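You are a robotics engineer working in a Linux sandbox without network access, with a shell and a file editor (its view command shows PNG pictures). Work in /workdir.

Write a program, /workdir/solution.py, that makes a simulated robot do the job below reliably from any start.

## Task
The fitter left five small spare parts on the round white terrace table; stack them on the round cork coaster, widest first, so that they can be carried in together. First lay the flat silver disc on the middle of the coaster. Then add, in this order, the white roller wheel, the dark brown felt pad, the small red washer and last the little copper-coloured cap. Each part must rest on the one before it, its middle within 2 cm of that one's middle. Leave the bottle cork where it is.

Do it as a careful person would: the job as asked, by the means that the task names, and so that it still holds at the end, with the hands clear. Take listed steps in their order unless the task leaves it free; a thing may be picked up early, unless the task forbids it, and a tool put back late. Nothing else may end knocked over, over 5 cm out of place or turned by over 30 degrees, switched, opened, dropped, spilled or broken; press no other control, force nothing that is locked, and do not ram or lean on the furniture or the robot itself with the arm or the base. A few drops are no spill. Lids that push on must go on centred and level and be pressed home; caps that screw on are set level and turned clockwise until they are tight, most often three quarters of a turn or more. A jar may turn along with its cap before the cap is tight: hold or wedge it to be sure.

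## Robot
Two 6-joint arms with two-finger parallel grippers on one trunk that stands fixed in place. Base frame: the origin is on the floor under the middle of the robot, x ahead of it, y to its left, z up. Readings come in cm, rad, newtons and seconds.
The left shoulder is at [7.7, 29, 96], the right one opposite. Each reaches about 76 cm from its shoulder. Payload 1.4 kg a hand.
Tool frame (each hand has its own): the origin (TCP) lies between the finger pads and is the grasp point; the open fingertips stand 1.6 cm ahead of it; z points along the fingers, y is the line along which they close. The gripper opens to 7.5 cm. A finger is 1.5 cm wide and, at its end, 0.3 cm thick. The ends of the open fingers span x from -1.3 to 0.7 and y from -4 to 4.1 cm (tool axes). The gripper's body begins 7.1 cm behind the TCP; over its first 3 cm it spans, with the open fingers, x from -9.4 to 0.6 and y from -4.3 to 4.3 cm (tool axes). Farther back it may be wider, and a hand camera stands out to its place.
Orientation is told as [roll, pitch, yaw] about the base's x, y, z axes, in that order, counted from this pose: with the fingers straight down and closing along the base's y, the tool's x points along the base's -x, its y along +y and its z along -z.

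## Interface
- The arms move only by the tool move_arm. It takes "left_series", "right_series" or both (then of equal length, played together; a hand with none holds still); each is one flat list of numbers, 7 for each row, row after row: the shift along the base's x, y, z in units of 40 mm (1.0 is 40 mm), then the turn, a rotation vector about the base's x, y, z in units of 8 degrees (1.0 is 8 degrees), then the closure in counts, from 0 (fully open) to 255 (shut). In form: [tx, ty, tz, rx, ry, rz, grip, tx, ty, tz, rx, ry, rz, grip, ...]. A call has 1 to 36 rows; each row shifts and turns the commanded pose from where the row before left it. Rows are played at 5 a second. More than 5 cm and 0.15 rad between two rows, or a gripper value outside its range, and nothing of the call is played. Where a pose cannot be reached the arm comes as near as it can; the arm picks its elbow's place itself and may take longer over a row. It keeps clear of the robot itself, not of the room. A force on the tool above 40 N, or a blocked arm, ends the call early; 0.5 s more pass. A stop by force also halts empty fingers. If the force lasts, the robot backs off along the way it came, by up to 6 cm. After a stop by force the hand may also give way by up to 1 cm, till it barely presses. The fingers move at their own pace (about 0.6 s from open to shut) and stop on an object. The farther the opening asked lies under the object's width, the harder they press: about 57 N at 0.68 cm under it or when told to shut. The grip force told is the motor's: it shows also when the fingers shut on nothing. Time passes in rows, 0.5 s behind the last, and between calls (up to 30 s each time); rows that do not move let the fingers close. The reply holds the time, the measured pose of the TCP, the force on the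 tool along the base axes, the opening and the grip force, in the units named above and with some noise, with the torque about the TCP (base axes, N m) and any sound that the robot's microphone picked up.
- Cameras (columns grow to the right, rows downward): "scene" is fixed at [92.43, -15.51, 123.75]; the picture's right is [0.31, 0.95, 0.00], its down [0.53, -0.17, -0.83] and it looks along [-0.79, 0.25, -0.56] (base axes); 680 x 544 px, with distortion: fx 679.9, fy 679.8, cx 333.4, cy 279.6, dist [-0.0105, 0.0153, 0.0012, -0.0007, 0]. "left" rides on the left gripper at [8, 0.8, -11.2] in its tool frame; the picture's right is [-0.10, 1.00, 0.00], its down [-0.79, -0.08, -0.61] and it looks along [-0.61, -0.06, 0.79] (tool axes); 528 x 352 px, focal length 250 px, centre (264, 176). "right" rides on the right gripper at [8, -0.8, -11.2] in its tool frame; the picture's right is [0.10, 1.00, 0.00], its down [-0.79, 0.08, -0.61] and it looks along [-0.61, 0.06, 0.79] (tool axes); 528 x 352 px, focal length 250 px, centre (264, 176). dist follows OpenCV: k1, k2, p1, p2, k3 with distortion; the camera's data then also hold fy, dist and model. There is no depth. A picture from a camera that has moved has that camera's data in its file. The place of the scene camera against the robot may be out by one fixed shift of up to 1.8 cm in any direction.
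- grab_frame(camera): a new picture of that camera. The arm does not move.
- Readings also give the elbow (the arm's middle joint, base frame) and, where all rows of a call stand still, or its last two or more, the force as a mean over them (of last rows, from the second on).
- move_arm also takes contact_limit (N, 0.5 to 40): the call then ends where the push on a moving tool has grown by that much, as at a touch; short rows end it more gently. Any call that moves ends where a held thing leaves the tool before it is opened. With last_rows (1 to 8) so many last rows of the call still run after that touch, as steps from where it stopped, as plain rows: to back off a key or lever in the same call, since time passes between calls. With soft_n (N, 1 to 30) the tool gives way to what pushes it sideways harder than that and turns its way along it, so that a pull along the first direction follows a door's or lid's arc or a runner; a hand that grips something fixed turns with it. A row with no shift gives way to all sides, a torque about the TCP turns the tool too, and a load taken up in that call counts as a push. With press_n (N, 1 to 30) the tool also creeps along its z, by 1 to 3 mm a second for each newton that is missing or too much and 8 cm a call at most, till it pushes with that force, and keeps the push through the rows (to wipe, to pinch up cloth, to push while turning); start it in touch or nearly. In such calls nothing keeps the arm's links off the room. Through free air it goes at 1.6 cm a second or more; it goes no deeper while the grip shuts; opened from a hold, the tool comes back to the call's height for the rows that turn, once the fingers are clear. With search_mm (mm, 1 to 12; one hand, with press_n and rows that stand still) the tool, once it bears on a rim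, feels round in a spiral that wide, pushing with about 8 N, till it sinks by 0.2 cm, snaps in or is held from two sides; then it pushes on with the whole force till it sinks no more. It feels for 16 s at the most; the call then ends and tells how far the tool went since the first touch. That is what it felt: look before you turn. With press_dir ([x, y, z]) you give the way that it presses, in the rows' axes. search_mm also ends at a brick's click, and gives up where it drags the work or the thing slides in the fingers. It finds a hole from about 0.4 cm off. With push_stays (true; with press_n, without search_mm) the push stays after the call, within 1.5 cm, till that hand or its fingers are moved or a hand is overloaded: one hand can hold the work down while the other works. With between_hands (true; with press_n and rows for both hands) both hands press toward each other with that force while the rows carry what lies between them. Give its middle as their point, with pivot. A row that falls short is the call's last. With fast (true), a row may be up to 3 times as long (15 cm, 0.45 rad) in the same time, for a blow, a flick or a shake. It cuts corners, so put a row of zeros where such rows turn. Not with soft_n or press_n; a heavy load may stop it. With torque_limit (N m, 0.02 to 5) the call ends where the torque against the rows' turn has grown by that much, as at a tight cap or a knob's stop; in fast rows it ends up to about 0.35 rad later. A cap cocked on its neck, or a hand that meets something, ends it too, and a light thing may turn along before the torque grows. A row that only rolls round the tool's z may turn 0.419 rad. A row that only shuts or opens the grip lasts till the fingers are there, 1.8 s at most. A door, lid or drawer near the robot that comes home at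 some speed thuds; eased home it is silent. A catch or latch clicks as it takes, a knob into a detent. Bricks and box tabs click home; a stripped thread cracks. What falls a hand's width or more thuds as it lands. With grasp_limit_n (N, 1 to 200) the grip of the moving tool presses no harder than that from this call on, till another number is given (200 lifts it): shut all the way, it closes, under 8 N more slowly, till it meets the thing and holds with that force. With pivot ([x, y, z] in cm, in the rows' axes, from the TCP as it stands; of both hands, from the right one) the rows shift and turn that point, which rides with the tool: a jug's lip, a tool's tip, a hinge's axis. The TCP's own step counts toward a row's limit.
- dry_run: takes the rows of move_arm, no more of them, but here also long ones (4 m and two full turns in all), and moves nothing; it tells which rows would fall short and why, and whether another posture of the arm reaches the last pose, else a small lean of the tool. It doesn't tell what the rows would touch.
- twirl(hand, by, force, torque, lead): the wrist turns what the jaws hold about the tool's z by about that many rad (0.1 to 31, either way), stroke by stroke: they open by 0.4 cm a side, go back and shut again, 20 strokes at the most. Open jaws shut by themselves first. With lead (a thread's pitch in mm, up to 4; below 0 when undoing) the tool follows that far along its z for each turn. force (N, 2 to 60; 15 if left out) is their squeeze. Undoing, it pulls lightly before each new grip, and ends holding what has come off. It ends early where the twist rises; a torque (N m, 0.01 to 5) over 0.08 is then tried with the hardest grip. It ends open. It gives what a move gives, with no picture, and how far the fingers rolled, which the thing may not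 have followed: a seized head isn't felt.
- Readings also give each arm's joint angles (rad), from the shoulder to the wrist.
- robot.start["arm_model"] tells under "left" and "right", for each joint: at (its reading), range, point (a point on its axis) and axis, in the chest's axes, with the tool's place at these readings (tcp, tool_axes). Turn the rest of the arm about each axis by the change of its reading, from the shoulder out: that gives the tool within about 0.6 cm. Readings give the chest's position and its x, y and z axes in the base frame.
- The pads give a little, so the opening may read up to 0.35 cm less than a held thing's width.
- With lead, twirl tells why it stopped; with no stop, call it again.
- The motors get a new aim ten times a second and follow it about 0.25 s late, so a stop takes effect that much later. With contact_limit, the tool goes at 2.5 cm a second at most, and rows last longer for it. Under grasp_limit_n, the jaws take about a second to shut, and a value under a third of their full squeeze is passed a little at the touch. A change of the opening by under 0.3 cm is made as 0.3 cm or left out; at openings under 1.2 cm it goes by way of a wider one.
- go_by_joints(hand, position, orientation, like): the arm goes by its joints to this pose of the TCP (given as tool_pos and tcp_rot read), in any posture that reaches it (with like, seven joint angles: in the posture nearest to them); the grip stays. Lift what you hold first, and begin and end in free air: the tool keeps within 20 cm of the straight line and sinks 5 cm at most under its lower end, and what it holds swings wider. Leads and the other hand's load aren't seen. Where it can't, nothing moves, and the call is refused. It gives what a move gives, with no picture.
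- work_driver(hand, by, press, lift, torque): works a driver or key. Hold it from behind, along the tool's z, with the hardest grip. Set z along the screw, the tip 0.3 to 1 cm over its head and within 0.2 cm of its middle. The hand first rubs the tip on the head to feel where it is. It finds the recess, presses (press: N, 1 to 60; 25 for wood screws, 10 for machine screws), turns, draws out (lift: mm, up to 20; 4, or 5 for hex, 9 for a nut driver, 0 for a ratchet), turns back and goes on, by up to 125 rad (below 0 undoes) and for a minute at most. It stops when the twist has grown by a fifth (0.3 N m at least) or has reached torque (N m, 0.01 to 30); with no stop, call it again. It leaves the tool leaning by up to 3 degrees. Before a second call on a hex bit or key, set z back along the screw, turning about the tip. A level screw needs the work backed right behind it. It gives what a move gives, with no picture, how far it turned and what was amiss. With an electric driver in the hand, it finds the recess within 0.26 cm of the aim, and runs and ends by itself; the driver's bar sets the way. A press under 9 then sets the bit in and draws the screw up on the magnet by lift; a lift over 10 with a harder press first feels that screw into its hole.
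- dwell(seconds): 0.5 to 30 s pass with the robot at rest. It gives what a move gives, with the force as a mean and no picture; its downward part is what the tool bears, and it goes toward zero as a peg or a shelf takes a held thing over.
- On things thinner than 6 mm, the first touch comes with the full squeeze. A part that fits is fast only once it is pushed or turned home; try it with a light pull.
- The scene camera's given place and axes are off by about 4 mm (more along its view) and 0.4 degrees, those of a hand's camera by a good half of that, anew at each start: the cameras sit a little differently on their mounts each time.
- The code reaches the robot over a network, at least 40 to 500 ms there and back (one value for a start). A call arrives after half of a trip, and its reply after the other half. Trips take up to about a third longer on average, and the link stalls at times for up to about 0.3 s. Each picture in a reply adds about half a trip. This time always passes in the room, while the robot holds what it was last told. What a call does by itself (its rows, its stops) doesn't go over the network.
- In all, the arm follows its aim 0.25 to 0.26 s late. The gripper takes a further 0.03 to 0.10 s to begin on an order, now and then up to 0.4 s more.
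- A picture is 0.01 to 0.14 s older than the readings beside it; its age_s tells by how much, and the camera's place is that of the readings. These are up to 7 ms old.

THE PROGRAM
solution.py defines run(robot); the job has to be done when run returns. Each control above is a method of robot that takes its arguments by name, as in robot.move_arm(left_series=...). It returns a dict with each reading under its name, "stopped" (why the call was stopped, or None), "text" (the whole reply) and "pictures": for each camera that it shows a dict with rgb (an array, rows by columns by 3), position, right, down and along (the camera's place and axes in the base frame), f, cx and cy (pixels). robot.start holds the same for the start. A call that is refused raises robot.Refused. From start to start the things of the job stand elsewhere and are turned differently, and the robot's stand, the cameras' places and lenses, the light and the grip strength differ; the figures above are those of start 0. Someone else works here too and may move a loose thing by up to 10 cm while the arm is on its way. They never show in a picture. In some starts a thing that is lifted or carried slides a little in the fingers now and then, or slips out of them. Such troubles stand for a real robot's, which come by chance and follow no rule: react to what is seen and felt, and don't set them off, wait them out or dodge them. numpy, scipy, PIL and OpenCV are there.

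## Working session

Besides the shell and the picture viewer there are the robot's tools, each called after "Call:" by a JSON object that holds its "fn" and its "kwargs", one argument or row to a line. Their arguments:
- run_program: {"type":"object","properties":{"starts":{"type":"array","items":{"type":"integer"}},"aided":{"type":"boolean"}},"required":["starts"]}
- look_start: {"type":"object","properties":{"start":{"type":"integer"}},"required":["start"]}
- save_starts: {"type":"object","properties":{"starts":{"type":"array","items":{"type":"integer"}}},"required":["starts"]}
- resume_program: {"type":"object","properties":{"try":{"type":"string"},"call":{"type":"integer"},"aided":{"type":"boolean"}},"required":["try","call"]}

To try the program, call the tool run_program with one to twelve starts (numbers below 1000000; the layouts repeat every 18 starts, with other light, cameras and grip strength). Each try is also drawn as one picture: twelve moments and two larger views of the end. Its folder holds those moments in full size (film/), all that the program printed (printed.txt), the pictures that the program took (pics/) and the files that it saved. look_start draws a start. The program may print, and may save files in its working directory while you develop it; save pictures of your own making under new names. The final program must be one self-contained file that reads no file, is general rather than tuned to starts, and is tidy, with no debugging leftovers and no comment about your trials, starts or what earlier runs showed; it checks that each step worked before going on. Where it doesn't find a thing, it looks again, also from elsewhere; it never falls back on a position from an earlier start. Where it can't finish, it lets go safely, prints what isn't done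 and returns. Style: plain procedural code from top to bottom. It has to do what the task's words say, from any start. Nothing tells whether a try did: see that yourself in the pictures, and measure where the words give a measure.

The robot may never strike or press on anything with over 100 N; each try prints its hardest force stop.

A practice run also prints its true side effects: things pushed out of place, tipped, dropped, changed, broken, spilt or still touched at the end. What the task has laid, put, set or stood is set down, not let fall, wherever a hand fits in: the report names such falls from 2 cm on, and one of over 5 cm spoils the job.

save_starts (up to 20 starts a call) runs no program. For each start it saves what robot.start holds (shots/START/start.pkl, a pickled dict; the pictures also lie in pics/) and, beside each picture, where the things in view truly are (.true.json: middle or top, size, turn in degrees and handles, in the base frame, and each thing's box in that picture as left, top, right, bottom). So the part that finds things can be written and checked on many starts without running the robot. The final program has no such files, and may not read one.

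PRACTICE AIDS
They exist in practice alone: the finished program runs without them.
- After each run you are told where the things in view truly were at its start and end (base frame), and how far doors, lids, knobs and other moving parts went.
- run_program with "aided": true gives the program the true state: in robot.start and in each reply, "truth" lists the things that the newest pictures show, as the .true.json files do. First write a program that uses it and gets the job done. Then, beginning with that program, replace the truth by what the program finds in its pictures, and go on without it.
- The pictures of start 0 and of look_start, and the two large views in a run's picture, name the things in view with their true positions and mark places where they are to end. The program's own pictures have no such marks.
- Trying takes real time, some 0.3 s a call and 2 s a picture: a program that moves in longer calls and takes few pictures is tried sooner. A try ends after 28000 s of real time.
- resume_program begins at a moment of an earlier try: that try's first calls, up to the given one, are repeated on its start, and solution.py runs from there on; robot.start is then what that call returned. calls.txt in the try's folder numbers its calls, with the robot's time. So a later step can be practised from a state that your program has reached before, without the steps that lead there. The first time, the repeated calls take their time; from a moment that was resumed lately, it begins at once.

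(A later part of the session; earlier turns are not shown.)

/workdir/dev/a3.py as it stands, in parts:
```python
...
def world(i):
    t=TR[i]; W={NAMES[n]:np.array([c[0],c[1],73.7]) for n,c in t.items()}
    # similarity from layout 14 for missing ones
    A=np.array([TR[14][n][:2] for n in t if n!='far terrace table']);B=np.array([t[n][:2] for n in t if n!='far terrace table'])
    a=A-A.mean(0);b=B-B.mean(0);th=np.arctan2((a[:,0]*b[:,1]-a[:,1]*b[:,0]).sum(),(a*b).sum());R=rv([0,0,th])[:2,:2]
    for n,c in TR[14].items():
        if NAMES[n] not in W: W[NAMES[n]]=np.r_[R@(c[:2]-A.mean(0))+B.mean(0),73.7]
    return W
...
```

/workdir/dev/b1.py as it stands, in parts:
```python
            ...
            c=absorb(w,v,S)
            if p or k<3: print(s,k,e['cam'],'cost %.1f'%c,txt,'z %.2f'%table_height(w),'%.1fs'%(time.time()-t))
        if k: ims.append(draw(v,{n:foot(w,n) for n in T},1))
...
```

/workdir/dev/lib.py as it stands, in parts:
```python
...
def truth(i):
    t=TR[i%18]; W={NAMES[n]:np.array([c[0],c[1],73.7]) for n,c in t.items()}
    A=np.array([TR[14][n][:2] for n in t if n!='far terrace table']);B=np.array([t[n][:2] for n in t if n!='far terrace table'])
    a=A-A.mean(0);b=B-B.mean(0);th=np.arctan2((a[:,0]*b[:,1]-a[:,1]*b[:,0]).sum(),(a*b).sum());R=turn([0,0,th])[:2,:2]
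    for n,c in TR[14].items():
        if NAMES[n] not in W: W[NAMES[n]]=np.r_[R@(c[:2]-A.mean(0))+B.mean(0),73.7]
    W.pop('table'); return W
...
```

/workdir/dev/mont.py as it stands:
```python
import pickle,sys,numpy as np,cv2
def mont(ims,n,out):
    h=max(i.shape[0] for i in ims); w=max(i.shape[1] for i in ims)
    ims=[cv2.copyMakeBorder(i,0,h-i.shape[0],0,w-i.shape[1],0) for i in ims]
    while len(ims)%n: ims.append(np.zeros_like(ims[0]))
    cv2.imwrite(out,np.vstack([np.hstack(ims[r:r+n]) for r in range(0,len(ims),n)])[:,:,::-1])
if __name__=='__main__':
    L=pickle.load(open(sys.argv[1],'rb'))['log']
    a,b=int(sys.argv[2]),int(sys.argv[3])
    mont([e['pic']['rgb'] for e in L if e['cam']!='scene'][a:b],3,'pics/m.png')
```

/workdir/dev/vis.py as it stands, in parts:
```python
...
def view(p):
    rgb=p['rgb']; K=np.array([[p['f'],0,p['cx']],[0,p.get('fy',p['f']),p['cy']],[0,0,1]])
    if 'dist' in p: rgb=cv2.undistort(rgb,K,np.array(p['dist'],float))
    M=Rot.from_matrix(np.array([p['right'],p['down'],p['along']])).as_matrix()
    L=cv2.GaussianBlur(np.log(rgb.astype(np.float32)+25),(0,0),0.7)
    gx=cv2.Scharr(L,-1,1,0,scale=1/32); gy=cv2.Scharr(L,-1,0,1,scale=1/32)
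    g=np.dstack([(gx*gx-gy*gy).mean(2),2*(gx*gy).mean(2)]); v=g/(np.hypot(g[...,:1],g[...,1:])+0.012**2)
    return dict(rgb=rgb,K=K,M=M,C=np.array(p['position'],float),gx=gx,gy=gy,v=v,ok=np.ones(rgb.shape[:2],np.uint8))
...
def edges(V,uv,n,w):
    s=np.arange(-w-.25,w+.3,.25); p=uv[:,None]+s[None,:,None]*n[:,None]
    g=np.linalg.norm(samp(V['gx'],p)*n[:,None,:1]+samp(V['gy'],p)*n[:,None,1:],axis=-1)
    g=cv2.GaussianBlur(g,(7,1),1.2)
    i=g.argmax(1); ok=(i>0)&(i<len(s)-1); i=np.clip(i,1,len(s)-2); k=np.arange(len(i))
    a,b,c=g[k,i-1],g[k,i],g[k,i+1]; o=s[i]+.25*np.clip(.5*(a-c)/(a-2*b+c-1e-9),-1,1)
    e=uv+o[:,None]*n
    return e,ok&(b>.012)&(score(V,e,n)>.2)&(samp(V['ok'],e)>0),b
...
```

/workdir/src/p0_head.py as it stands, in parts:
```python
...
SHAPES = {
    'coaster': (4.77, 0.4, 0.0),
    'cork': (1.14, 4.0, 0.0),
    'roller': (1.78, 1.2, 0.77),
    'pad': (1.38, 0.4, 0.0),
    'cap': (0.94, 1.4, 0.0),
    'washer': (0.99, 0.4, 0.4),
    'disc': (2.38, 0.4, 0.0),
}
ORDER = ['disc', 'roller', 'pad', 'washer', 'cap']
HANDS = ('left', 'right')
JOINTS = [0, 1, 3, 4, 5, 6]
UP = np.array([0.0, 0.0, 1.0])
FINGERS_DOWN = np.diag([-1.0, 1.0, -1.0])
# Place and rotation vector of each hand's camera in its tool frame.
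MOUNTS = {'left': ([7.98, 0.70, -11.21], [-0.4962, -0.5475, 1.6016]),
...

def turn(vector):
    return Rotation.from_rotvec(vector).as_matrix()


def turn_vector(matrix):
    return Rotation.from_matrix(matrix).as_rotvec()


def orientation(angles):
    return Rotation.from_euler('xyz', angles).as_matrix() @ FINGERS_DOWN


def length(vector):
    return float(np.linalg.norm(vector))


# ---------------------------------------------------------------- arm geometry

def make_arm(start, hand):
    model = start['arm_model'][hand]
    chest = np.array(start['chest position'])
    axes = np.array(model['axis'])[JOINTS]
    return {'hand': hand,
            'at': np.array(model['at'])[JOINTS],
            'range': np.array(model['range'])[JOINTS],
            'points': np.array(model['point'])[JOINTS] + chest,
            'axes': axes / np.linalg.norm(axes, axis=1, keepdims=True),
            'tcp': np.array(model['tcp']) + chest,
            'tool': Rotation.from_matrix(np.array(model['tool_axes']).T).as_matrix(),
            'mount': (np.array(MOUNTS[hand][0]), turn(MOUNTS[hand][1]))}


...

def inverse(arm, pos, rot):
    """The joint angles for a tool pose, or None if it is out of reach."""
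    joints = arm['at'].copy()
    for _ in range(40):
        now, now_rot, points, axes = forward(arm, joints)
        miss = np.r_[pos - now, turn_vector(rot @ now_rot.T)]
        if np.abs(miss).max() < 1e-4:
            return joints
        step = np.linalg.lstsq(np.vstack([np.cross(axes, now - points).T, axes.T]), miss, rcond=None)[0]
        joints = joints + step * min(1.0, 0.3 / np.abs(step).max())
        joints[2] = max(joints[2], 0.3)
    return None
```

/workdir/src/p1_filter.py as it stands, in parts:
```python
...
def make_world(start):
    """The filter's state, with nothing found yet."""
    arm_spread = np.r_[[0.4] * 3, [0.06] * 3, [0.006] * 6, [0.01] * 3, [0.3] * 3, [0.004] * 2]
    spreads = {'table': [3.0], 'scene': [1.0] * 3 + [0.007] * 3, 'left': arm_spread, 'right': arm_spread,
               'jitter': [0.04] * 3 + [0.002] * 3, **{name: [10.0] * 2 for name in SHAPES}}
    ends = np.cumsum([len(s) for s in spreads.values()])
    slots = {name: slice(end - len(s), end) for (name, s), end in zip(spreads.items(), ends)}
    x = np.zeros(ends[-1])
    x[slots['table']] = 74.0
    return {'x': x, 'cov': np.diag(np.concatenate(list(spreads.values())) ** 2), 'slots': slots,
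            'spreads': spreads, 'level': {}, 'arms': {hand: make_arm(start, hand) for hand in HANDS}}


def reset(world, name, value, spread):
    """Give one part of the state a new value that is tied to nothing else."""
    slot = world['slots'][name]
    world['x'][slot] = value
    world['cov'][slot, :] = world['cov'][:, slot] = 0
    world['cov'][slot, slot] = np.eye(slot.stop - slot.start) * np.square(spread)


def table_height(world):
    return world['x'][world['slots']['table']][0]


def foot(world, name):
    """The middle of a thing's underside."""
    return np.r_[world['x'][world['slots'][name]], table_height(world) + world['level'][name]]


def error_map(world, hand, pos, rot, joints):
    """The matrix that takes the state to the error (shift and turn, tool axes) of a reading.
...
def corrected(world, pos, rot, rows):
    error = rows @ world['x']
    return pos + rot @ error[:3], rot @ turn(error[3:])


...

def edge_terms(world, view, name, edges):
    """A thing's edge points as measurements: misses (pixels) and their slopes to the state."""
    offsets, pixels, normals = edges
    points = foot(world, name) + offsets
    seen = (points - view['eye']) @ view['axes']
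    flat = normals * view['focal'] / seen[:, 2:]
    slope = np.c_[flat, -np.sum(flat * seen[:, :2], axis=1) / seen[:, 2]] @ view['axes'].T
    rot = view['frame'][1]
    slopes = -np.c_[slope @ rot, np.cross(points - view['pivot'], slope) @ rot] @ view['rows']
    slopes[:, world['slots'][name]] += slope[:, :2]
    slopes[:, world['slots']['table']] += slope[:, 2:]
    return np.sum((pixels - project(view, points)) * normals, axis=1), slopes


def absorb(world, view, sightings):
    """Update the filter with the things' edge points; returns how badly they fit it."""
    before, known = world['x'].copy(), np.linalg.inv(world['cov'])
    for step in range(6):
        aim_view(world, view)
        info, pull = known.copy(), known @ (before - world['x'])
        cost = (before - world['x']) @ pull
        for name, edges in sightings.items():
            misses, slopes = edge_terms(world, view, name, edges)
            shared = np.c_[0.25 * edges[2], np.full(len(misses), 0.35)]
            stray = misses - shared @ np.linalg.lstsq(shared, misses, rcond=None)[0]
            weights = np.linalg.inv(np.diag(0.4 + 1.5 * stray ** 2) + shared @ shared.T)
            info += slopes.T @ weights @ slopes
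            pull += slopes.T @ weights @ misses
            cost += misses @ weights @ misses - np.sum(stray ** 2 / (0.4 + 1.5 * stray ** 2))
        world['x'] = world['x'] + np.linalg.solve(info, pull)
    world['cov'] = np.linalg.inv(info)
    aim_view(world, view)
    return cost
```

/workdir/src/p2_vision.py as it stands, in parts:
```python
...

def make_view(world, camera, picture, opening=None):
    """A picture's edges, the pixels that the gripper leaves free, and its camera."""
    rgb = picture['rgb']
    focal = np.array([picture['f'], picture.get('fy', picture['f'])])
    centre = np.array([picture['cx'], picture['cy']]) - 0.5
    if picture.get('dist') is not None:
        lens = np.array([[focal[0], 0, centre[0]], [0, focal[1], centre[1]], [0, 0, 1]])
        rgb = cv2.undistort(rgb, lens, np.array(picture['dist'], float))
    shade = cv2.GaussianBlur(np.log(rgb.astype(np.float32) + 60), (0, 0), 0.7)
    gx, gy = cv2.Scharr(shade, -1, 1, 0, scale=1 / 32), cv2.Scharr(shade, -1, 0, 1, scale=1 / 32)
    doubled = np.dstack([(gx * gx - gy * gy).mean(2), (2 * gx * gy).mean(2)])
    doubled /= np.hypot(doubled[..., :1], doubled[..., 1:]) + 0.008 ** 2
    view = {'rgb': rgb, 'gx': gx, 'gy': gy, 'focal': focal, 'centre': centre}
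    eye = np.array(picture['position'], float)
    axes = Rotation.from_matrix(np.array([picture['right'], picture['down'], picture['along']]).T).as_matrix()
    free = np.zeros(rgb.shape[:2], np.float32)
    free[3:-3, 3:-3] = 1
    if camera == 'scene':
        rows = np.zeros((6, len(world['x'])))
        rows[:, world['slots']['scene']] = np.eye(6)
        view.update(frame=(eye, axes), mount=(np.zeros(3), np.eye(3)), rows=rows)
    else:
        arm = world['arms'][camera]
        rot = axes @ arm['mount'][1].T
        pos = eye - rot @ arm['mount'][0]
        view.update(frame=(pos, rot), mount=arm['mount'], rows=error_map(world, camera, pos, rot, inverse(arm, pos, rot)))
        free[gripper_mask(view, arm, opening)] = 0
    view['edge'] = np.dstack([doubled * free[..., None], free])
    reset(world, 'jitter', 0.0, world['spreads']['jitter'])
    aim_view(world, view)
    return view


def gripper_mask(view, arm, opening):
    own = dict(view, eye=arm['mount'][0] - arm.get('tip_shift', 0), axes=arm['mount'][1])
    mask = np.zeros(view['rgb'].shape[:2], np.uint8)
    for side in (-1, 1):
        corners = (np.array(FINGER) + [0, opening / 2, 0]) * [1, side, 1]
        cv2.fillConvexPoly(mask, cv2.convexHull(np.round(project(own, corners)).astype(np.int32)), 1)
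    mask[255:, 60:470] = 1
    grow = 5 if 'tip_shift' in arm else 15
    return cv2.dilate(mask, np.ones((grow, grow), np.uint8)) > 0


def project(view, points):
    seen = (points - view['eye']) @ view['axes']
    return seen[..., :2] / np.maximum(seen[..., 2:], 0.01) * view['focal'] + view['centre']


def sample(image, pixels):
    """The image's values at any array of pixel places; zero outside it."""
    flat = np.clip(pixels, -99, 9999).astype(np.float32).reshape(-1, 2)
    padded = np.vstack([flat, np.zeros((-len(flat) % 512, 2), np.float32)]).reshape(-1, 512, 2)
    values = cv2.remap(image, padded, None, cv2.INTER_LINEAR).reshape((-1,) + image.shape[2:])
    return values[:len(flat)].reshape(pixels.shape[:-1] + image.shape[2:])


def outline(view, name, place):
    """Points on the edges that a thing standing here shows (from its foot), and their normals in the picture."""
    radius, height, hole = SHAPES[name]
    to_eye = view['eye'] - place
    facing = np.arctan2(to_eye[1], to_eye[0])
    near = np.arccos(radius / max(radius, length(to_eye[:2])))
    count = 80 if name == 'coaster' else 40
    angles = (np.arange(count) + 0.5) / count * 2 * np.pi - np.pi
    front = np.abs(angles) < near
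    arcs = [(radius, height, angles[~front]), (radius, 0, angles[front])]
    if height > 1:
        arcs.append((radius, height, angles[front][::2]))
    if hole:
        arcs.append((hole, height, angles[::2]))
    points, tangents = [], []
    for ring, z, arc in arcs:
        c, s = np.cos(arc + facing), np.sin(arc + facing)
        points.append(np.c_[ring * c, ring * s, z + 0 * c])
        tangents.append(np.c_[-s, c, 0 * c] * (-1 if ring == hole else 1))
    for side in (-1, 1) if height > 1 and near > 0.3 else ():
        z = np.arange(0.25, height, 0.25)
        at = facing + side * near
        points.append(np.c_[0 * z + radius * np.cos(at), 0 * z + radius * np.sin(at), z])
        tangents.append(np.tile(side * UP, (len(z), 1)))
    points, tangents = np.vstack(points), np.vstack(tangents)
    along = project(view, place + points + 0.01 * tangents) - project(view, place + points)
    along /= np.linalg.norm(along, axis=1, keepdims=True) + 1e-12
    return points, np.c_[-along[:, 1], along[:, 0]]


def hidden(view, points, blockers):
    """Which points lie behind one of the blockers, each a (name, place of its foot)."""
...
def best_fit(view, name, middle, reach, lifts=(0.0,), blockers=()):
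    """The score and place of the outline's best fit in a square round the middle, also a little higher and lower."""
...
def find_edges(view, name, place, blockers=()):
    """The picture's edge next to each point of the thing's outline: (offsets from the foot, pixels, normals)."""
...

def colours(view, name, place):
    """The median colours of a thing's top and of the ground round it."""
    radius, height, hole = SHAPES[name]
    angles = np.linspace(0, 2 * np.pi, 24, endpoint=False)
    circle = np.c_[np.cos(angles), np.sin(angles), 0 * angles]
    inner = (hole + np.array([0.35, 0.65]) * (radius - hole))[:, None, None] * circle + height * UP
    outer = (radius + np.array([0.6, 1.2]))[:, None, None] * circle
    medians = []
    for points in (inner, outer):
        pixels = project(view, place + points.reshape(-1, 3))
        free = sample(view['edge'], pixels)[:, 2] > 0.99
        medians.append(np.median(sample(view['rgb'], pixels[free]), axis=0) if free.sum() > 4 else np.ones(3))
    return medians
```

```bash
cd /workdir; python3 - <<'E'
import re
p='src/p0_head.py'; s=open(p).read()
s=s.replace("""    'cork': (1.14, 4.0, 0.0),
    'roller': (1.78, 1.2, 0.77),
    'pad': (1.38, 0.4, 0.0),
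    'cap': (0.94, 1.4, 0.0),
    'washer': (0.99, 0.4, 0.4),
    'disc': (2.38, 0.4, 0.0),""","""    'cork': (1.1, 4.0, 0.0),
    'roller': (1.77, 1.2, 0.74),
    'pad': (1.35, 0.4, 0.0),
    'cap': (0.89, 1.4, 0.0),
    'washer': (0.98, 0.4, 0.4),
    'disc': (2.34, 0.4, 0.0),""")
open(p,'w').write(s)
p='src/p2_vision.py'; s=open(p).read()
s=s.replace("""    arcs = [(radius, height, angles[~front]), (radius, 0, angles[front])]
    if height > 1:
        arcs.append((radius, height, angles[front][::2]))
    if hole:
        arcs.append((hole, height, angles[::2]))""","""    arcs = [(radius, height - BEVEL, angles[~front]), (radius, BEVEL / 2, angles[front])]
    if height > 1:
        arcs.append((radius, height - BEVEL, angles[front][::2]))
    if hole:
        arcs.append((hole, height - BEVEL, angles[::2]))""")
open(p,'w').write(s)
p='src/p0_head.py'; s=open(p).read()
s=s.replace("ORDER = [","BEVEL = 0.06\nORDER = [")
open(p,'w').write(s)
p='src/p1_filter.py'; s=open(p).read()
a=s.index("def edge_terms"); b=s.index("def absorb")
s=s[:a]+'''def shift_slopes(world, view, name, points, directions):
    """How the state moves a thing's points against the camera, along one direction for each."""
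    rot = view['frame'][1]
    half_turned = rot @ turn(view['rows'][3:] @ world['x'] / 2)
    slopes = -np.c_[directions @ rot, np.cross(points - view['pivot'], directions) @ half_turned] @ view['rows']
    slopes[:, world['slots'][name]] += directions[:, :2]
    slopes[:, world['slots']['table']] += directions[:, 2:]
    return slopes


def edge_terms(world, view, name, edges):
    """A thing's edge points as measurements: misses (pixels) and their slopes to the state."""
    offsets, pixels, normals = edges
    points = foot(world, name) + offsets
    seen = (points - view['eye']) @ view['axes']
    flat = normals * view['focal'] / seen[:, 2:]
    directions = np.c_[flat, -np.sum(flat * seen[:, :2], axis=1) / seen[:, 2]] @ view['axes'].T
    misses = np.sum((pixels - project(view, points)) * normals, axis=1)
    return misses, shift_slopes(world, view, name, points, directions)


'''+s[b:]
s=s.replace("shared = np.c_[0.25 * edges[2], np.full(len(misses), 0.35)]","shared = np.c_[0.3 * edges[2], np.full(len(misses), 0.6)] * (2 if name == 'disc' else 1)")
open(p,'w').write(s)
E
sed -i "s/if p or k<3: print(s,k,e\['cam'\],'cost %.1f'%c,txt,/if p: print(s,k,e['cam'],len(S),'cost %.1f'%c,/" dev/b1.py; python3 dev/b1.py | paste - - -
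```

```text
0 0 scene 7 cost -1.0 z 72.88 0.8s	0 1 right 5 cost 1.3 z 73.42 0.5s	0 2 right 5 cost 4.8 z 73.48 0.1s
0 3 right 4 cost 1.4 z 73.45 0.1s	0 4 right 6 cost 4.3 z 73.74 0.1s	0 5 right 6 cost 2.4 z 73.99 0.1s
0 6 right 4 cost 5.4 z 74.29 0.1s	0 7 right 4 cost 4.8 z 74.31 0.0s	0 8 right 3 cost 1.1 z 74.40 0.0s
0 9 right 3 cost -0.6 z 74.44 0.0s	0 10 right 2 cost 23.7 z 74.52 0.0s	0 11 right 2 cost 14.9 z 74.37 0.1s
0 12 right 1 cost 1.9 z 74.32 0.1s	0 13 left 4 cost -0.6 z 74.22 0.4s	0 14 left 5 cost 5.4 z 74.13 0.1s
0 15 left 5 cost 2.9 z 74.12 0.1s	0 16 left 5 cost 3.7 z 74.07 0.1s	0 17 left 3 cost 3.8 z 74.02 0.1s
0 18 left 2 cost 1.7 z 73.99 0.1s	0 19 left 7 cost 2.3 z 73.96 0.1s	0 20 left 4 cost 7.1 z 73.98 0.1s
0 21 left 2 cost 0.0 z 73.98 0.0s	0 22 left 4 cost 2.9 z 73.96 0.1s	0 23 left 4 cost 4.0 z 73.94 0.1s
0 24 left 4 cost -0.2 z 73.98 0.1s	0 25 left 0 cost 0.0 z 73.98 0.1s	0 26 left 1 cost 2.8 z 73.95 0.1s
0 27 left 1 cost 1.5 z 73.94 0.1s	{'disc': array([-0.21,  0.17,  0.24]), 'coaster': array([-0.22,  0.14,  0.24]), 'roller': array([-0.25,  0.11,  0.24]), 'pad': array([-0.28,  0.08,  0.24]), 'washer': array([-0.2 ,  0.08,  0.24]), 'cap': array([-0.26,  0.11,  0.24]), 'cork': array([-0.27,  0.19,  0.24])}	[ 1.95  3.27 -1.03 -0.   -0.04 -0.14  0.02  0.01  0.04  0.01  0.01 -0.    0.04  0.02 -0.02 -0.32 -0.78  1.77  0.06 -0.11] [-0.25 -0.53 -1.13  0.03  0.    0.08  0.02  0.01  0.03  0.01  0.    0.   -0.02  0.03  0.13  1.95  0.64 -2.7  -0.01 -0.08]
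10 0 scene 6 cost 0.3 z 71.95 0.4s	10 1 right 5 cost 6.7 z 73.09 1.0s	10 2 right 5 cost 1.7 z 73.34 0.3s
10 3 right 4 cost 0.6 z 73.38 0.6s	10 4 right 6 cost 14.5 z 73.62 0.1s	10 5 right 6 cost 6.2 z 73.87 0.1s
10 6 right 3 cost 2.8 z 73.95 0.1s	10 7 right 3 cost 8.7 z 73.90 0.1s	10 8 right 2 cost 4.9 z 73.89 0.1s
10 9 right 2 cost 6.0 z 73.96 0.1s	10 10 right 1 cost 16.7 z 74.09 0.1s	10 11 right 2 cost 11.4 z 73.94 0.1s
10 12 right 2 cost 6.2 z 73.92 0.1s	10 13 left 3 cost 54.2 z 73.83 0.6s	10 14 left 4 cost 15.2 z 73.60 0.1s
10 15 left 4 cost 1.2 z 73.61 0.1s	10 16 left 4 cost 4.1 z 73.48 0.1s	10 17 left 3 cost 2.6 z 73.50 0.1s
10 18 left 3 cost 3.3 z 73.55 0.1s	10 19 left 5 cost 9.6 z 73.51 0.1s	10 20 left 4 cost -0.9 z 73.51 0.1s
10 21 left 2 cost 3.8 z 73.56 0.0s	10 22 left 3 cost 13.2 z 73.59 0.1s	10 23 left 3 cost 10.2 z 73.61 0.1s
10 24 left 3 cost 12.4 z 73.69 0.1s	{'disc': array([-0.48, -0.15, -0.01]), 'coaster': array([-0.67, -0.25, -0.01]), 'roller': array([-0.72, -0.3 , -0.01]), 'pad': array([-0.56, -0.19, -0.01]), 'washer': array([-0.68, -0.19, -0.01]), 'cap': array([-0.59, -0.37, -0.01]), 'cork': array([-0.35, -0.29, -0.01])}	[-1.49  0.14 -1.14 -0.17 -0.11  0.26  0.07  0.02  0.02 -0.    0.   -0.    0.03  0.02 -0.04 -2.55 -1.42  1.49  0.03 -0.07] [ 8.19 -3.47 -4.03  0.27  0.2   0.66  0.    0.03  0.1   0.07  0.01  0.   -0.05  0.1   0.16  4.15  1.64 -2.44  0.02 -0.08]
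15 0 scene 7 cost -3.7 z 73.34 0.4s	15 1 right 4 cost 5.7 z 73.42 0.7s	15 2 right 5 cost 17.6 z 73.43 0.1s
15 3 right 3 cost 6.0 z 73.66 0.1s	15 4 right 4 cost 8.3 z 73.53 0.1s	15 5 right 3 cost 1.9 z 73.77 0.1s
15 6 right 3 cost 5.7 z 73.90 0.1s	15 7 right 5 cost 8.5 z 73.95 0.1s	15 8 right 4 cost 5.4 z 73.83 0.1s
15 9 right 4 cost 7.8 z 73.81 0.1s	15 10 right 5 cost 11.1 z 73.65 0.1s	15 11 right 5 cost 3.0 z 73.61 0.1s
15 12 right 4 cost 4.6 z 73.70 0.1s	15 13 right 1 cost 20.6 z 73.92 0.0s	15 14 right 2 cost 22.9 z 73.81 0.1s
15 15 right 2 cost 12.8 z 73.74 0.1s	15 16 left 6 cost 4.6 z 73.75 0.4s	15 17 left 6 cost 4.0 z 73.72 0.1s
15 18 left 5 cost 3.7 z 73.71 0.1s	15 19 left 4 cost 8.8 z 73.75 0.1s	15 20 left 3 cost 5.2 z 73.75 0.0s
15 21 left 3 cost 4.0 z 73.78 0.0s	{'disc': array([ 0.25, -0.24,  0.08]), 'coaster': array([ 0.17, -0.3 ,  0.08]), 'roller': array([ 0.14, -0.34,  0.08]), 'pad': array([ 0.13, -0.18,  0.08]), 'washer': array([ 0.1 , -0.3 ,  0.08]), 'cap': array([ 0.27, -0.35,  0.08]), 'cork': array([ 0.35, -0.23,  0.08])}	[-1.15  3.86 -2.86 -0.05  0.13  1.04  0.01 -0.   -0.01 -0.    0.01 -0.01  0.06  0.05  0.05  2.05 -0.87 -0.46 -0.02  0.01] [-1.98 -5.95  1.27  0.5  -0.07 -0.26  0.1  -0.04 -0.07 -0.    0.03 -0.01  0.07 -0.02  0.12 -3.06  1.26 -0.44  0.   -0.05]
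```

```bash
cd /workdir; cat > dev/b4.py <<'E'
from lib import *
ims=[]
for s in (0,10,15):
    L=pickle.load(open(f'runs/003_start{s}/log.pkl','rb')); w=make_world(L['start'])
    for h in HANDS:
        P=[e['pic'] for e in L['log'] if e['cam']==h]
        m=np.max([p['rgb'] for p in P[3:5]],axis=0)
        arm=w['arms'][h]; own={'eye':arm['mount'][0],'axes':arm['mount'][1],'focal':np.array([P[0]['f']]*2),'centre':np.array([P[0]['cx'],P[0]['cy']])-.5}
        for side in (-1,1):
            u=project(own,np.array([.65,side*3.85,1.6])); c=np.round(u).astype(int)
            im=cv2.resize(m[c[1]-12:c[1]+20,c[0]-16:c[0]+16],None,fx=8,fy=8,interpolation=cv2.INTER_CUBIC)
            for q in (np.array(FINGER)+[0,3.75,0])*[1,side,1]:
                z=(project(own,q)-c+[16,12]+.5)*8; cv2.circle(im,(int(z[0]),int(z[1])),2,(0,255,0),-1)
            ims.append(im)
        print(s,h,P[0]['f'],P[0]['cx'],P[0]['cy'])
mont(ims,4,'pics/m.png')
E
python3 dev/b4.py
```

```text
0 left 250.4 264.0 176.0
0 right 250.4 264.0 176.0
10 left 250.4 264.0 176.0
10 right 250.4 264.0 176.0
15 left 250.4 264.0 176.0
15 right 250.4 264.0 176.0
```

View /workdir/pics/m.png

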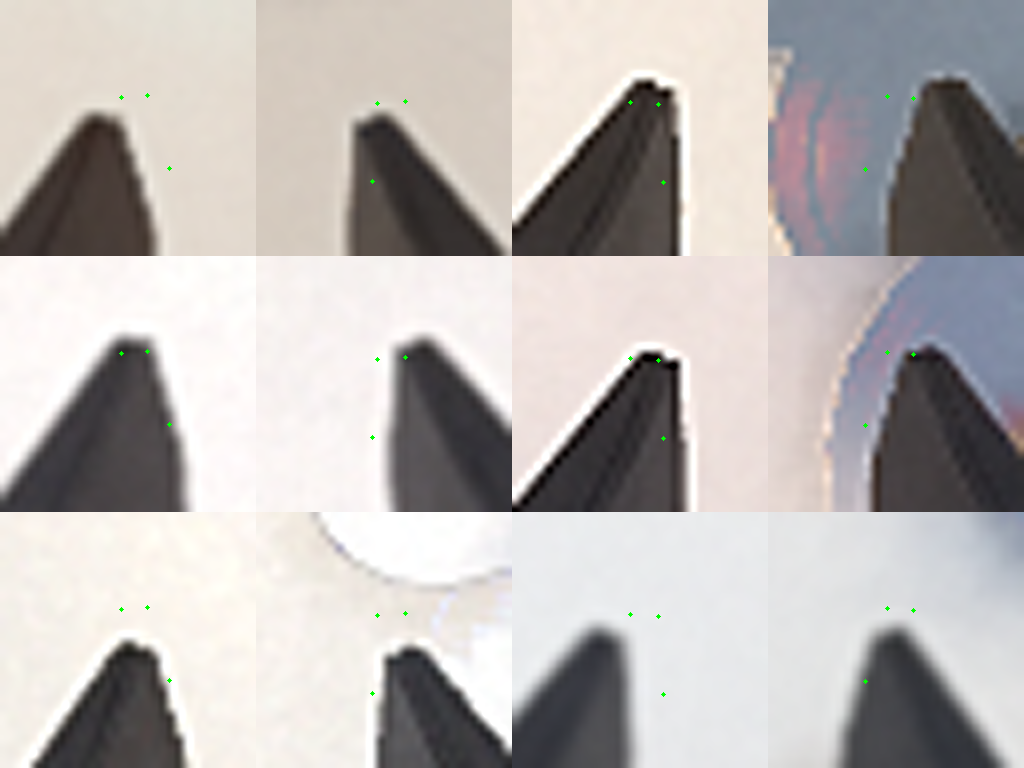

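```bash
cd /workdir; cat >> src/p2_vision.py <<'E'


def measure_fingertips(arm, view):
    """Find the open fingertips' shift against the camera, as dark tips on the brightest ground seen behind them."""
    arm['backdrop'] = np.maximum(arm.get('backdrop', 0), view['rgb'].max(2).astype(np.float32))
    own = dict(view, eye=arm['mount'][0], axes=arm['mount'][1])
    misses, slopes = [], []
    for side in (-1, 1):
        tip = np.array([0.65, side * (arm['opening'] / 2 + 0.16), 1.6])
        expected = project(own, tip)
        offsets = np.stack(np.meshgrid(np.arange(-16, 16, 0.25), np.arange(-14, 20, 0.25)), axis=-1)
        patch = sample(arm['backdrop'], expected + offsets)
        finger, ground = np.percentile(patch[-8:], 10), np.percentile(patch, 70)
        for _ in range(2):
            labels = cv2.connectedComponents((patch < (finger + ground) / 2).astype(np.uint8))[1]
            dark = offsets[labels == labels[-1, patch[-1].argmin()]]
            end = dark[dark[:, 1] < dark[:, 1].min() + 3]
            found = end.mean(0) - [0, 1.65]
            ground = np.median(sample(arm['backdrop'], expected + found + [[-3, -3], [0, -3.5], [3, -3]]))
        if ground < finger + 40 or not 3 < np.ptp(end[:, 0]) < 10 or found[1] < -13:
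            return
        misses.append(found)
        slopes.append((project(own, tip + 0.01 * np.eye(3)) - expected).T / 0.01)
    arm['tip_shift'] = np.linalg.lstsq(np.vstack(slopes + [3 * np.eye(3)]), np.r_[tuple(misses) + (0, 0, 0)], rcond=None)[0]
E
cat > dev/b5.py <<'E'
from lib import *
np.set_printoptions(precision=3)
for s in (0,10,15):
    L=pickle.load(open(f'runs/003_start{s}/log.pkl','rb')); w=make_world(L['start'])
    for h in HANDS:
        arm=w['arms'][h]; arm['opening']=7.5; out=[]
        for e in [e for e in L['log'] if e['cam']==h]:
            arm.pop('backdrop',0);arm.pop('tip_shift',0)
            measure_fingertips(arm,make_view(w,h,e['pic'],7.5)); out.append(arm.get('tip_shift',np.full(3,np.nan)))
        print(s,h,np.nanmedian(out,0),np.nanstd(out,0),np.isnan(out).sum()//3,len(out))
R={h:[] for h in HANDS}
for i in range(58):
    s=pickle.load(open(f'shots/{i}/start.pkl','rb')); w=make_world(s)
    for h in HANDS:
        arm=w['arms'][h]; arm['opening']=7.5
        measure_fingertips(arm,make_view(w,h,s['pictures'][h],7.5))
        if 'tip_shift' in arm: R[h].append(arm['tip_shift'])
for h in HANDS: print(h,len(R[h]),np.mean(R[h],0),np.std(R[h],0),np.abs(R[h]).max(0))
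E
python3 dev/b5.py
```

```text
0 left [-0.028 -0.175 -0.15 ] [0.004 0.002 0.007] 1 15
0 right [ 0.297  0.157 -0.191] [0.003 0.002 0.007] 1 12
10 left [ 0.188  0.106 -0.113] [0.002 0.004 0.007] 0 12
10 right [0.056 0.125 0.011] [0.004 0.003 0.009] 0 12
15 left [-0.173  0.041 -0.197] [0.003 0.003 0.009] 1 6
15 right [ 0.006 -0.182 -0.3  ] [0.008 0.005 0.011] 1 15
left 53 [-0.023 -0.064 -0.129] [0.157 0.147 0.163] [0.43  0.414 0.482]
right 58 [-0.024  0.005 -0.167] [0.213 0.154 0.21 ] [0.655 0.487 0.84 ]
```

```bash
cd /workdir; python3 - <<'E'
p='src/p2_vision.py'; s=open(p).read()
s=s.replace("tip = np.array([0.65, side * (arm['opening'] / 2 + 0.16), 1.6])","tip = np.array([0.63, side * (arm['opening'] / 2 + 0.16), 1.45])")
s=s.replace("def make_view(world, camera, picture, opening=None):","def make_view(world, camera, picture):")
s=s.replace("""        view.update(frame=(pos, rot), mount=arm['mount'], rows=error_map(world, camera, pos, rot, inverse(arm, pos, rot)))
        free[gripper_mask(view, arm, opening)] = 0""","""        arm.update(pos=pos, rot=rot)
        loosen(world, camera)
        view.update(frame=(pos, rot), mount=arm['mount'], rows=error_map(world, camera, pos, rot, arm['joints']))
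        free[gripper_mask(view, arm)] = 0""")
s=s.replace("def gripper_mask(view, arm, opening):","def gripper_mask(view, arm):").replace("[0, opening / 2, 0]","[0, arm['opening'] / 2, 0]")
s=s.replace("view = {'rgb': rgb,","view = {'camera': camera, 'rgb': rgb,")
a=s.index("def colours("); b=s.index("def measure_fingertips")
s=s[:a]+'''def ring_colour(view, middle, radii):
    """The median colour on level circles round the middle."""
    angles = np.linspace(0, 2 * np.pi, 24, endpoint=False)
    points = middle + np.array(radii)[:, None, None] * np.c_[np.cos(angles), np.sin(angles), 0 * angles]
    pixels = project(view, points.reshape(-1, 3))
    free = sample(view['edge'], pixels)[:, 2] > 0.99
    return np.median(sample(view['rgb'], pixels[free]), axis=0) if free.sum() > 4 else np.zeros(3)


'''+s[b:]
open(p,'w').write(s)
p='src/p1_filter.py'; s=open(p).read()
s=s.replace('''def table_height(world):''','''def loosen(world, hand):
    """Trust a hand's known error the less, the more its posture has changed since its last picture."""
    arm = world['arms'][hand]
    change = length(arm['joints'] - arm.get('pictured_joints', arm['joints']))
    arm['pictured_joints'] = arm['joints']
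    at_tool = world['slots'][hand].start + np.arange(6)
    world['cov'][at_tool, at_tool] += change * np.square([0.12] * 3 + [0.004] * 3)


def table_height(world):''')
open(p,'w').write(s)
p='src/p0_head.py'; s=open(p).read()
s=s.replace("BEVEL = 0.06\n","""BEVEL = 0.06
# Least and most of a top's red over green, green over blue and brightness, as log ratios to the table's.
COLOURS = {
    'coaster': ([0.08, 0.10, -1.2], [0.40, 0.50, 0.2]),
    'cork': ([0.00, 0.05, -0.9], [0.30, 0.45, 0.4]),
    'roller': ([-0.12, -0.12, -0.35], [0.15, 0.18, 0.7]),
    'pad': ([0.10, -0.10, -1.9], [0.50, 0.40, -0.3]),
    'cap': ([0.10, 0.08, -1.8], [0.65, 0.60, 0.2]),
    'washer': ([0.30, -0.30, -2.0], [1.20, 0.25, -0.4]),
    'disc': ([-0.30, -0.35, -1.3], [0.10, 0.12, 0.5]),
}
""")
s=s.replace("def turn(vector):",'''class Setback(Exception):
    """A step did not work."""


def turn(vector):''')
s=s.replace('''# ---------------------------------------------------------------- arm geometry
''','''# ---------------------------------------------------------------- arm geometry
''')
s=s.replace('''def inverse(arm, pos, rot):
    """The joint angles for a tool pose, or None if it is out of reach."""
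    joints = arm['at'].copy()
    for _ in range(40):''','''def inverse(arm, pos, rot):
    """The joint angles for a tool pose, and whether they reach it."""
    joints = arm['at'].copy()
    for _ in range(25):''').replace('''            return joints
''','''            return joints, bool(np.all((joints > arm['range'][:, 0] + 0.1) & (joints < arm['range'][:, 1] - 0.1)))
''').replace('''        joints[2] = max(joints[2], 0.3)
    return None''','''        joints[2] = max(joints[2], 0.4)
    return joints, False''')
open(p,'w').write(s)
E
cat > src/p3_track.py <<'E'


# ---------------------------------------------------------------- finding and following the things

def others(world, name):
    """Everything else that is known, as (name, place of its foot)."""
    things = [(other, foot(world, other)) for other in world['level'] if other != name]
    if world['held'] and world['held']['name'] != name:
        things.append((world['held']['name'], held_place(world, world['held'])))
    return things


def doubt(world, view, name):
    """How unsure a thing's place is in this view: across its level, and in height."""
    place = foot(world, name)
    slopes = shift_slopes(world, view, name, np.tile(place, (3, 1)), np.eye(3))
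    slopes[:2] -= np.outer((view['eye'] - place)[:2] / (view['eye'] - place)[2], slopes[2])
    cov = slopes @ world['cov'] @ slopes.T
    return np.sqrt(np.linalg.eigvalsh(cov[:2, :2])[-1]), np.sqrt(cov[2, 2])


def trial_lifts(view, name, place, spread):
    """Heights to try, so close that the outline changes by about a pixel from one to the next."""
    to_eye = view['eye'] - place
    step = 1.2 * to_eye[2] * length(to_eye) / view['focal'][0] / SHAPES[name][0]
    count = min(int(2 * spread / step + 0.5), 4)
    return np.arange(-count, count + 1) * step


def in_plain_view(world, view, name):
    place = foot(world, name)
    points = place + outline(view, name, place)[0]
    free = sample(view['edge'], project(view, points))[:, 2] * ~hidden(view, points, others(world, name))
    return free.mean() > 0.8 and length(place - view['eye']) < view['focal'][0] / 6


def track(world, view):
    """Update the filter with the known things that show where they should; returns their names."""
    before = world['x'].copy(), world['cov'].copy()

    def misfit(sightings, left_out=None):
        world['x'], world['cov'] = before[0].copy(), before[1].copy()
        return absorb(world, view, {name: edges for name, edges in sightings.items() if name != left_out})

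    for _ in range(2):
        sightings = {}
        for name in world['level']:
            across, upward = doubt(world, view, name)
            place, blockers = foot(world, name), others(world, name)
            score, place = best_fit(view, name, place, min(3 * across + 0.3, 4.0), trial_lifts(view, name, place, upward), blockers)
            edges = find_edges(view, name, place, blockers) if score > least_score(name) else [[]]
            if len(edges[0]) >= 12:
                sightings[name] = edges
        while (cost := misfit(sightings)) > 30:
            worst = min(sightings, key=lambda name: misfit(sightings, name))
            del sightings[worst]
    return set(sightings)


def least_score(name):
    """The white roller on the white table shows the least of its outline."""
    return 0.42 if name == 'roller' else 0.55


def resting_place(world, view, name, place):
    """Where along this line of sight a thing would lie: on the stack, on the coaster or on the table."""
    for other, base in sorted(others(world, name), key=lambda thing: -thing[1][2]):
        top = base[2] + SHAPES[other][1]
        there = place + (view['eye'] - place) * (top - place[2]) / (view['eye'] - place)[2]
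        if name != 'coaster' and other in world['stack'] and length((there - base)[:2]) < SHAPES[other][0]:
            return there
    return place


def has_its_colour(world, view, name, place):
    radius, height, hole = SHAPES[name]
    top = ring_colour(view, place + height * UP, hole + np.array([0.35, 0.65]) * (radius - hole))
    if name != 'coaster' and length((place - foot(world, 'coaster'))[:2]) < SHAPES['coaster'][0] + radius / 2:
        place, radius = foot(world, 'coaster'), SHAPES['coaster'][0]
    ground = ring_colour(view, place, [radius + 0.6, radius + 1.2])
    ratios = np.log(top + 8) - np.log(ground + 8)
    tint = np.array([ratios[0] - ratios[1], ratios[1] - ratios[2], ratios.mean()])
    on_table = ground.max() > 55 and -0.7 < np.log((ground[0] + 8) / (ground[2] + 8)) < 0.35
    return on_table and np.all(tint > COLOURS[name][0]) and np.all(tint < COLOURS[name][1])


def candidates(world, view, name):
    """Fits of a thing anywhere on the table that the view shows, as (score, name, place)."""
    found = []
    first = 'coaster' not in world['level']
    for x in np.arange(15.0, 80.0, 5.0):
        for y in np.arange(-45.0, 46.0, 5.0):
            middle = np.array([x, y, table_height(world)])
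            pixel = project(view, middle)
            if np.abs(pixel - view['centre']).max() > 400 or length(middle - view['eye']) > view['focal'][0] / 5:
                continue
            if not first and length(middle - foot(world, 'coaster')) > 36:
                continue
            score, place = best_fit(view, name, middle, 2.5, trial_lifts(view, name, middle, 2.0 if first else 0.0))
            if score > least_score(name):
                place = resting_place(world, view, name, place)
                empty = any(name == other and length(place - spot) < 1.5 for other, spot in world['empty'])
                if not empty and has_its_colour(world, view, name, place):
                    found.append((score, name, place))
    return found


def discover(world, view, missing, wanted, seen):
    """Search the whole view for the missing things, the best fits first; a weak fit counts only for a wanted one."""
    found = [fit for name in missing for fit in candidates(world, view, name)]
    for score, name, place in sorted(found, key=lambda fit: -fit[0]):
        if name in seen or score < (least_score(name) if name in wanted else 0.72):
            continue
        taken = [(other, foot(world, other)) for other in seen]
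        if hidden(view, np.array([place + 0.5 * SHAPES[name][1] * UP]), taken)[0]:
            continue
        edges = find_edges(view, name, place, taken)
        if len(edges[0]) >= 12:
            world['level'][name] = 0.0 if name == 'coaster' else place[2] - table_height(world)
            reset(world, name, place[:2], 3.0)
            absorb(world, view, {name: edges})
            seen.add(name)


def look(robot, world, camera, *wanted):
    """Take a picture and bring the filter up to date; returns the view, which names what was seen."""
    view = make_view(world, camera, robot.grab_frame(camera=camera)['pictures'][camera])
    if camera != 'scene' and world['arms'][camera]['opening'] > 7.4:
        measure_fingertips(world['arms'][camera], view)
    seen = view['seen'] = track(world, view)
    for names in (['coaster'], ORDER + ['cork']):
        missing = [name for name in names if name not in seen
                   and (name in wanted or name in world['level'] and name not in world['stack'][1:] and in_plain_view(world, view, name))]
        if missing and ('coaster' in world['level'] or names == ['coaster']):
            discover(world, view, missing, wanted, seen)
    return view
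E
cat > src/p4_motion.py <<'E'


# ---------------------------------------------------------------- moving

def note(world, reply):
    for hand, arm in world['arms'].items():
        arm.update(pos=np.array(reply[hand + '_tool_pos']), rot=orientation(reply[hand + '_tcp_rot']),
                   joints=np.array(reply[hand + '_joint angles'])[JOINTS], opening=reply[hand + '_gripper_width'])


def tool_pose(world, hand):
    """Where the tool truly is."""
    arm = world['arms'][hand]
    pos, rot = corrected(world, arm['pos'], arm['rot'], error_map(world, hand, arm['pos'], arm['rot'], arm['joints']))
    return pos + rot @ arm.get('tip_shift', np.zeros(3)), rot


def reading_for(world, hand, pos, rot):
    """The reading at which the tool truly has this pose."""
    arm = world['arms'][hand]
    read_pos, read_rot = pos, rot
    for _ in range(2):
        error = error_map(world, hand, read_pos, read_rot, inverse(arm, read_pos, read_rot)[0]) @ world['x']
        read_rot = rot @ turn(-error[3:])
        read_pos = pos - rot @ arm.get('tip_shift', np.zeros(3)) - read_rot @ error[:3]
    return read_pos, read_rot


def play(robot, world, hand, steps, **options):
    """Play steps (shift and turn) with the hand's present grip, and let the arm come to rest."""
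    rows = [[*step[:3] / 4, *np.degrees(step[3:]) / 8, world['arms'][hand]['grip']] for step in [*steps, np.zeros(6)]]
    for first in range(0, len(rows), 36):
        reply = robot.move_arm(**{hand + '_series': np.ravel(rows[first:first + 36]).tolist()}, **options)
        note(world, reply)
        if reply['stopped']:
            raise Setback(f"the {hand} arm was stopped: {reply['stopped']}")


def move(robot, world, hand, poses, pace=3.0):
    """Go through these true poses on straight lines, at this pace (cm a row) with soft starts and ends."""
    arm = world['arms'][hand]
    pos, rot, steps = arm['pos'], arm['rot'], []
    for pose in poses:
        to_pos, to_rot = reading_for(world, hand, *pose)
        way = np.r_[to_pos - pos, turn_vector(to_rot @ rot.T)]
        shares = np.linspace(0, 1, int(max(length(way[:3]), length(way[3:]) / 0.03) / pace) + 3)
        steps += list(np.outer(np.diff(shares ** 2 * (3 - 2 * shares)), way))
        pos, rot = to_pos, to_rot
    play(robot, world, hand, steps)


def set_opening(world, hand, opening):
    """Set the opening that the hand's next rows ask for."""
    world['arms'][hand]['grip'] = float(np.clip(255 * (1 - opening / FULL_OPENING), 0, 255))


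def bearing(world, hand, place):
    """The direction from the arm's foot to a place."""
    way = place - world['arms'][hand]['points'][0]
    return np.arctan2(way[1], way[0])


def leaning(heading, tilt):
    """The tool with its fingers tilted forward, toward the heading, and closing level."""
    return orientation([0, -tilt, heading])


def travel(robot, world, hand, pos, rot):
    """Rise above everything on the table, if need be, and go to this pose."""
    now, now_rot = tool_pose(world, hand)
    rise = table_height(world) + TRAVEL_HEIGHT - now[2]
    move(robot, world, hand, [(now + rise * UP, now_rot)] * int(rise > 0.5) + [(pos, rot)])
    world['arms'][hand]['parked'] = False


def park(robot, world, hand):
    arm = world['arms'][hand]
    if not arm['parked']:
        pos = arm['points'][0] * [1, 1, 0] + [19, 10 if hand == 'left' else -10, 102]
        travel(robot, world, hand, pos, leaning(bearing(world, hand, pos), 0))
        arm['parked'] = True
E
python3 - <<'E'
p='/workdir/src/p0_head.py'; s=open(p).read()
s=s.replace("# Place and rotation vector","FULL_OPENING = 7.5\nTRAVEL_HEIGHT = 8.0\n# Place and rotation vector")
s=s.replace("    return {'hand': hand,\n            'at'","    return {'grip': 0.0, 'parked': False,\n            'at'")
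open(p,'w').write(s)
p='/workdir/src/p1_filter.py'; s=open(p).read()
s=s.replace("""            'spreads': spreads, 'level': {}, 'arms'""","""            'spreads': spreads, 'level': {}, 'stack': ['coaster'], 'held': None, 'empty': [],
            'arms'""")
open(p,'w').write(s)
E
cat > dev/b6.py <<'E'
from lib import *
import time
from multiprocessing import Pool
class Fake:
    def __init__(s,p): s.p=p
    def grab_frame(s,camera): return {'pictures':{camera:s.p}}
def one(i):
    cv2.setNumThreads(1)
    s=pickle.load(open(f'shots/{i}/start.pkl','rb')); w=make_world(s); note(w,s); T=truth(i); t=time.time()
    v=look(Fake(s['pictures']['scene']),w,'scene',*SHAPES)
    off=foot(w,'coaster')-T['coaster']
    e={n:length(foot(w,n)-T[n]-off) for n in w['level']}
    print(i,off,'%.0fs'%(time.time()-t),'missing',set(SHAPES)-v['seen'],'wrong',{n:foot(w,n) for n in e if e[n]>1},'max %.2f'%max(e.values()),flush=True)
with Pool(2) as p: R=p.map(one,range(58),1)
E
export OMP_NUM_THREADS=1 OPENBLAS_NUM_THREADS=1; python3 dev/b6.py | sort -n
```

```text
0 [ 0.53  0.26 -0.92] 16s missing set() wrong {} max 0.62
1 [-0.88 -0.94 -1.04] 7s missing set() wrong {'cap': array([ 47.17, -18.38,  73.47]), 'washer': array([ 25.13, -23.07,  73.41]), 'roller': array([ 33.98, -30.24,  73.53])} max 1.13
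2 [ 0.53 -0.27  0.72] 8s missing set() wrong {} max 0.78
3 [ 0.29  0.9  -0.47] 8s missing set() wrong {} max 0.26
4 [-0.13 -0.28 -1.4 ] 13s missing {'cork'} wrong {} max 0.63
5 [-1.39 -0.77 -1.68] 6s missing set() wrong {} max 0.83
6 [-0.86  0.73 -1.76] 11s missing set() wrong {} max 0.75
7 [ 0.15 -0.4  -1.52] 15s missing set() wrong {} max 0.86
8 [-0.73  0.5  -0.96] 13s missing set() wrong {} max 0.96
9 [ 0.5   0.2  -0.28] 8s missing set() wrong {} max 0.65
10 [-1.   -1.47 -2.02] 9s missing set() wrong {'washer': array([34.91, -6.57, 72.8 ]), 'disc': array([48.34, 15.88, 72.7 ]), 'roller': array([35.45, -5.92, 72.73])} max 11.68
11 [-0.06 -0.65 -1.05] 10s missing set() wrong {} max 0.75
12 [-0.29 -0.23 -1.71] 10s missing set() wrong {} max 0.89
13 [-0.11 -0.11  0.22] 8s missing {'cork'} wrong {} max 0.22
14 [-0.17 -0.38 -1.51] 9s missing set() wrong {'washer': array([31.87, -8.41, 73.24]), 'roller': array([ 41.09, -15.7 ,  73.34])} max 1.19
15 [-0.13 -0.46 -0.39] 9s missing set() wrong {} max 0.74
16 [-1.16  0.5  -1.36] 7s missing set() wrong {'cap': array([49.21, 13.01, 73.22]), 'washer': array([27.52,  5.36, 73.22]), 'roller': array([37.55, -0.43, 73.16])} max 1.24
17 [-0.64  0.24 -1.17] 16s missing set() wrong {} max 0.67
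18 [ 0.4   0.38 -0.13] 8s missing {'cork'} wrong {} max 0.23
19 [-0.91 -0.36 -0.7 ] 11s missing set() wrong {} max 0.90
20 [ 0.54 -0.27 -0.89] 10s missing set() wrong {} max 0.88
21 [-1.46  0.66 -2.17] 9s missing set() wrong {'washer': array([31.72, -4.1 , 72.43]), 'roller': array([ 41.01, -10.74,  72.46])} max 1.09
22 [ 0.67  0.58 -1.55] 10s missing set() wrong {'roller': array([ 40.28, -14.12,  73.01]), 'cap': array([52.76, -1.55, 73.22])} max 1.26
23 [-0.74  0.17 -0.21] 8s missing set() wrong {} max 0.81
24 [-0.81  0.86 -0.45] 14s missing set() wrong {'cap': array([53.04,  6.18, 73.97]), 'disc': array([42.02, 24.26, 73.99])} max 1.05
25 [-0.81  0.26 -1.58] 5s missing set() wrong {'roller': array([ 43.98, -19.71,  73.48])} max 1.44
26 [ 0.13 -0.75 -0.32] 8s missing set() wrong {} max 0.91
27 [-0.24  0.99 -0.34] 12s missing {'cork'} wrong {} max 0.20
28 [ 0.36  1.04 -0.32] 14s missing {'cork'} wrong {} max 0.46
29 [-1.66  0.03 -1.12] 9s missing set() wrong {} max 0.65
30 [-0.49  0.8  -0.06] 11s missing set() wrong {} max 0.38
31 [-0.25 -0.63 -2.06] 5s missing set() wrong {'cap': array([50.2 ,  6.58, 72.79]), 'washer': array([28.46,  1.09, 72.77]), 'roller': array([37.66, -5.81, 72.71])} max 1.20
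32 [ 0.47 -0.84 -1.55] 5s missing set() wrong {'cap': array([55.27, -4.11, 73.26]), 'washer': array([33.19, -8.94, 73.17]), 'roller': array([ 42.06, -16.13,  73.05])} max 1.31
33 [ 0.23  0.2  -0.21] 12s missing {'cork'} wrong {} max 0.48
34 [-0.86  0.14 -0.89] 8s missing set() wrong {} max 0.63
35 [-1.52  0.24 -1.45] 10s missing set() wrong {'disc': array([43.27, 13.76, 73.3 ]), 'cap': array([55.85, -3.13, 73.31]), 'roller': array([ 44.  , -16.21,  73.34])} max 1.23
36 [-0.35 -0.8  -0.78] 8s missing set() wrong {} max 0.26
37 [-0.86  0.27 -0.11] 11s missing set() wrong {} max 0.92
38 [-0.1  -0.81 -0.79] 14s missing {'cork'} wrong {} max 0.35
39 [-0.54 -0.2  -0.69] 11s missing set() wrong {} max 0.92
40 [-0.5  -0.85 -1.44] 5s missing set() wrong {'cap': array([51.86, -1.83, 73.14]), 'roller': array([ 39.39, -14.4 ,  73.2 ])} max 1.16
41 [ 0.15  1.32 -0.4 ] 12s missing set() wrong {} max 0.72
42 [-0.57 -0.53 -0.76] 13s missing {'cork'} wrong {} max 0.62
43 [-0.14  0.11 -0.76] 9s missing {'cork'} wrong {} max 0.98
44 [ 0.32 -0.39 -1.1 ] 10s missing {'cork'} wrong {} max 0.26
45 [-0.14  1.25 -0.56] 13s missing {'cork'} wrong {} max 0.51
46 [-0.02 -0.63 -1.1 ] 7s missing set() wrong {'roller': array([ 44.16, -13.12,  73.49])} max 1.14
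47 [-1.5   0.23 -1.44] 9s missing {'cork'} wrong {} max 0.86
48 [-0.04 -0.39 -0.4 ] 6s missing set() wrong {} max 0.62
49 [-0.03  0.37 -0.72] 9s missing set() wrong {} max 0.53
50 [-0.59  0.66 -0.23] 14s missing {'cork'} wrong {} max 0.29
51 [-0.52  0.15 -0.88] 7s missing set() wrong {} max 0.60
52 [ 1.01  0.42 -1.1 ] 9s missing set() wrong {} max 0.58
53 [ 0.84 -0.69 -0.92] 8s missing set() wrong {} max 0.66
54 [ 0.47  0.63 -1.92] 8s missing set() wrong {'cork': array([56.77, -1.1 , 72.32])} max 15.19
55 [-0.55  0.51 -1.12] 9s missing set() wrong {'cap': array([ 48.01, -17.33,  73.43]), 'roller': array([ 34.69, -29.07,  73.45])} max 1.11
56 [-1.42  0.49 -0.74] 13s missing set() wrong {} max 0.42
57 [-0.14  0.65 -0.83] 10s missing {'cork'} wrong {} max 0.39
```

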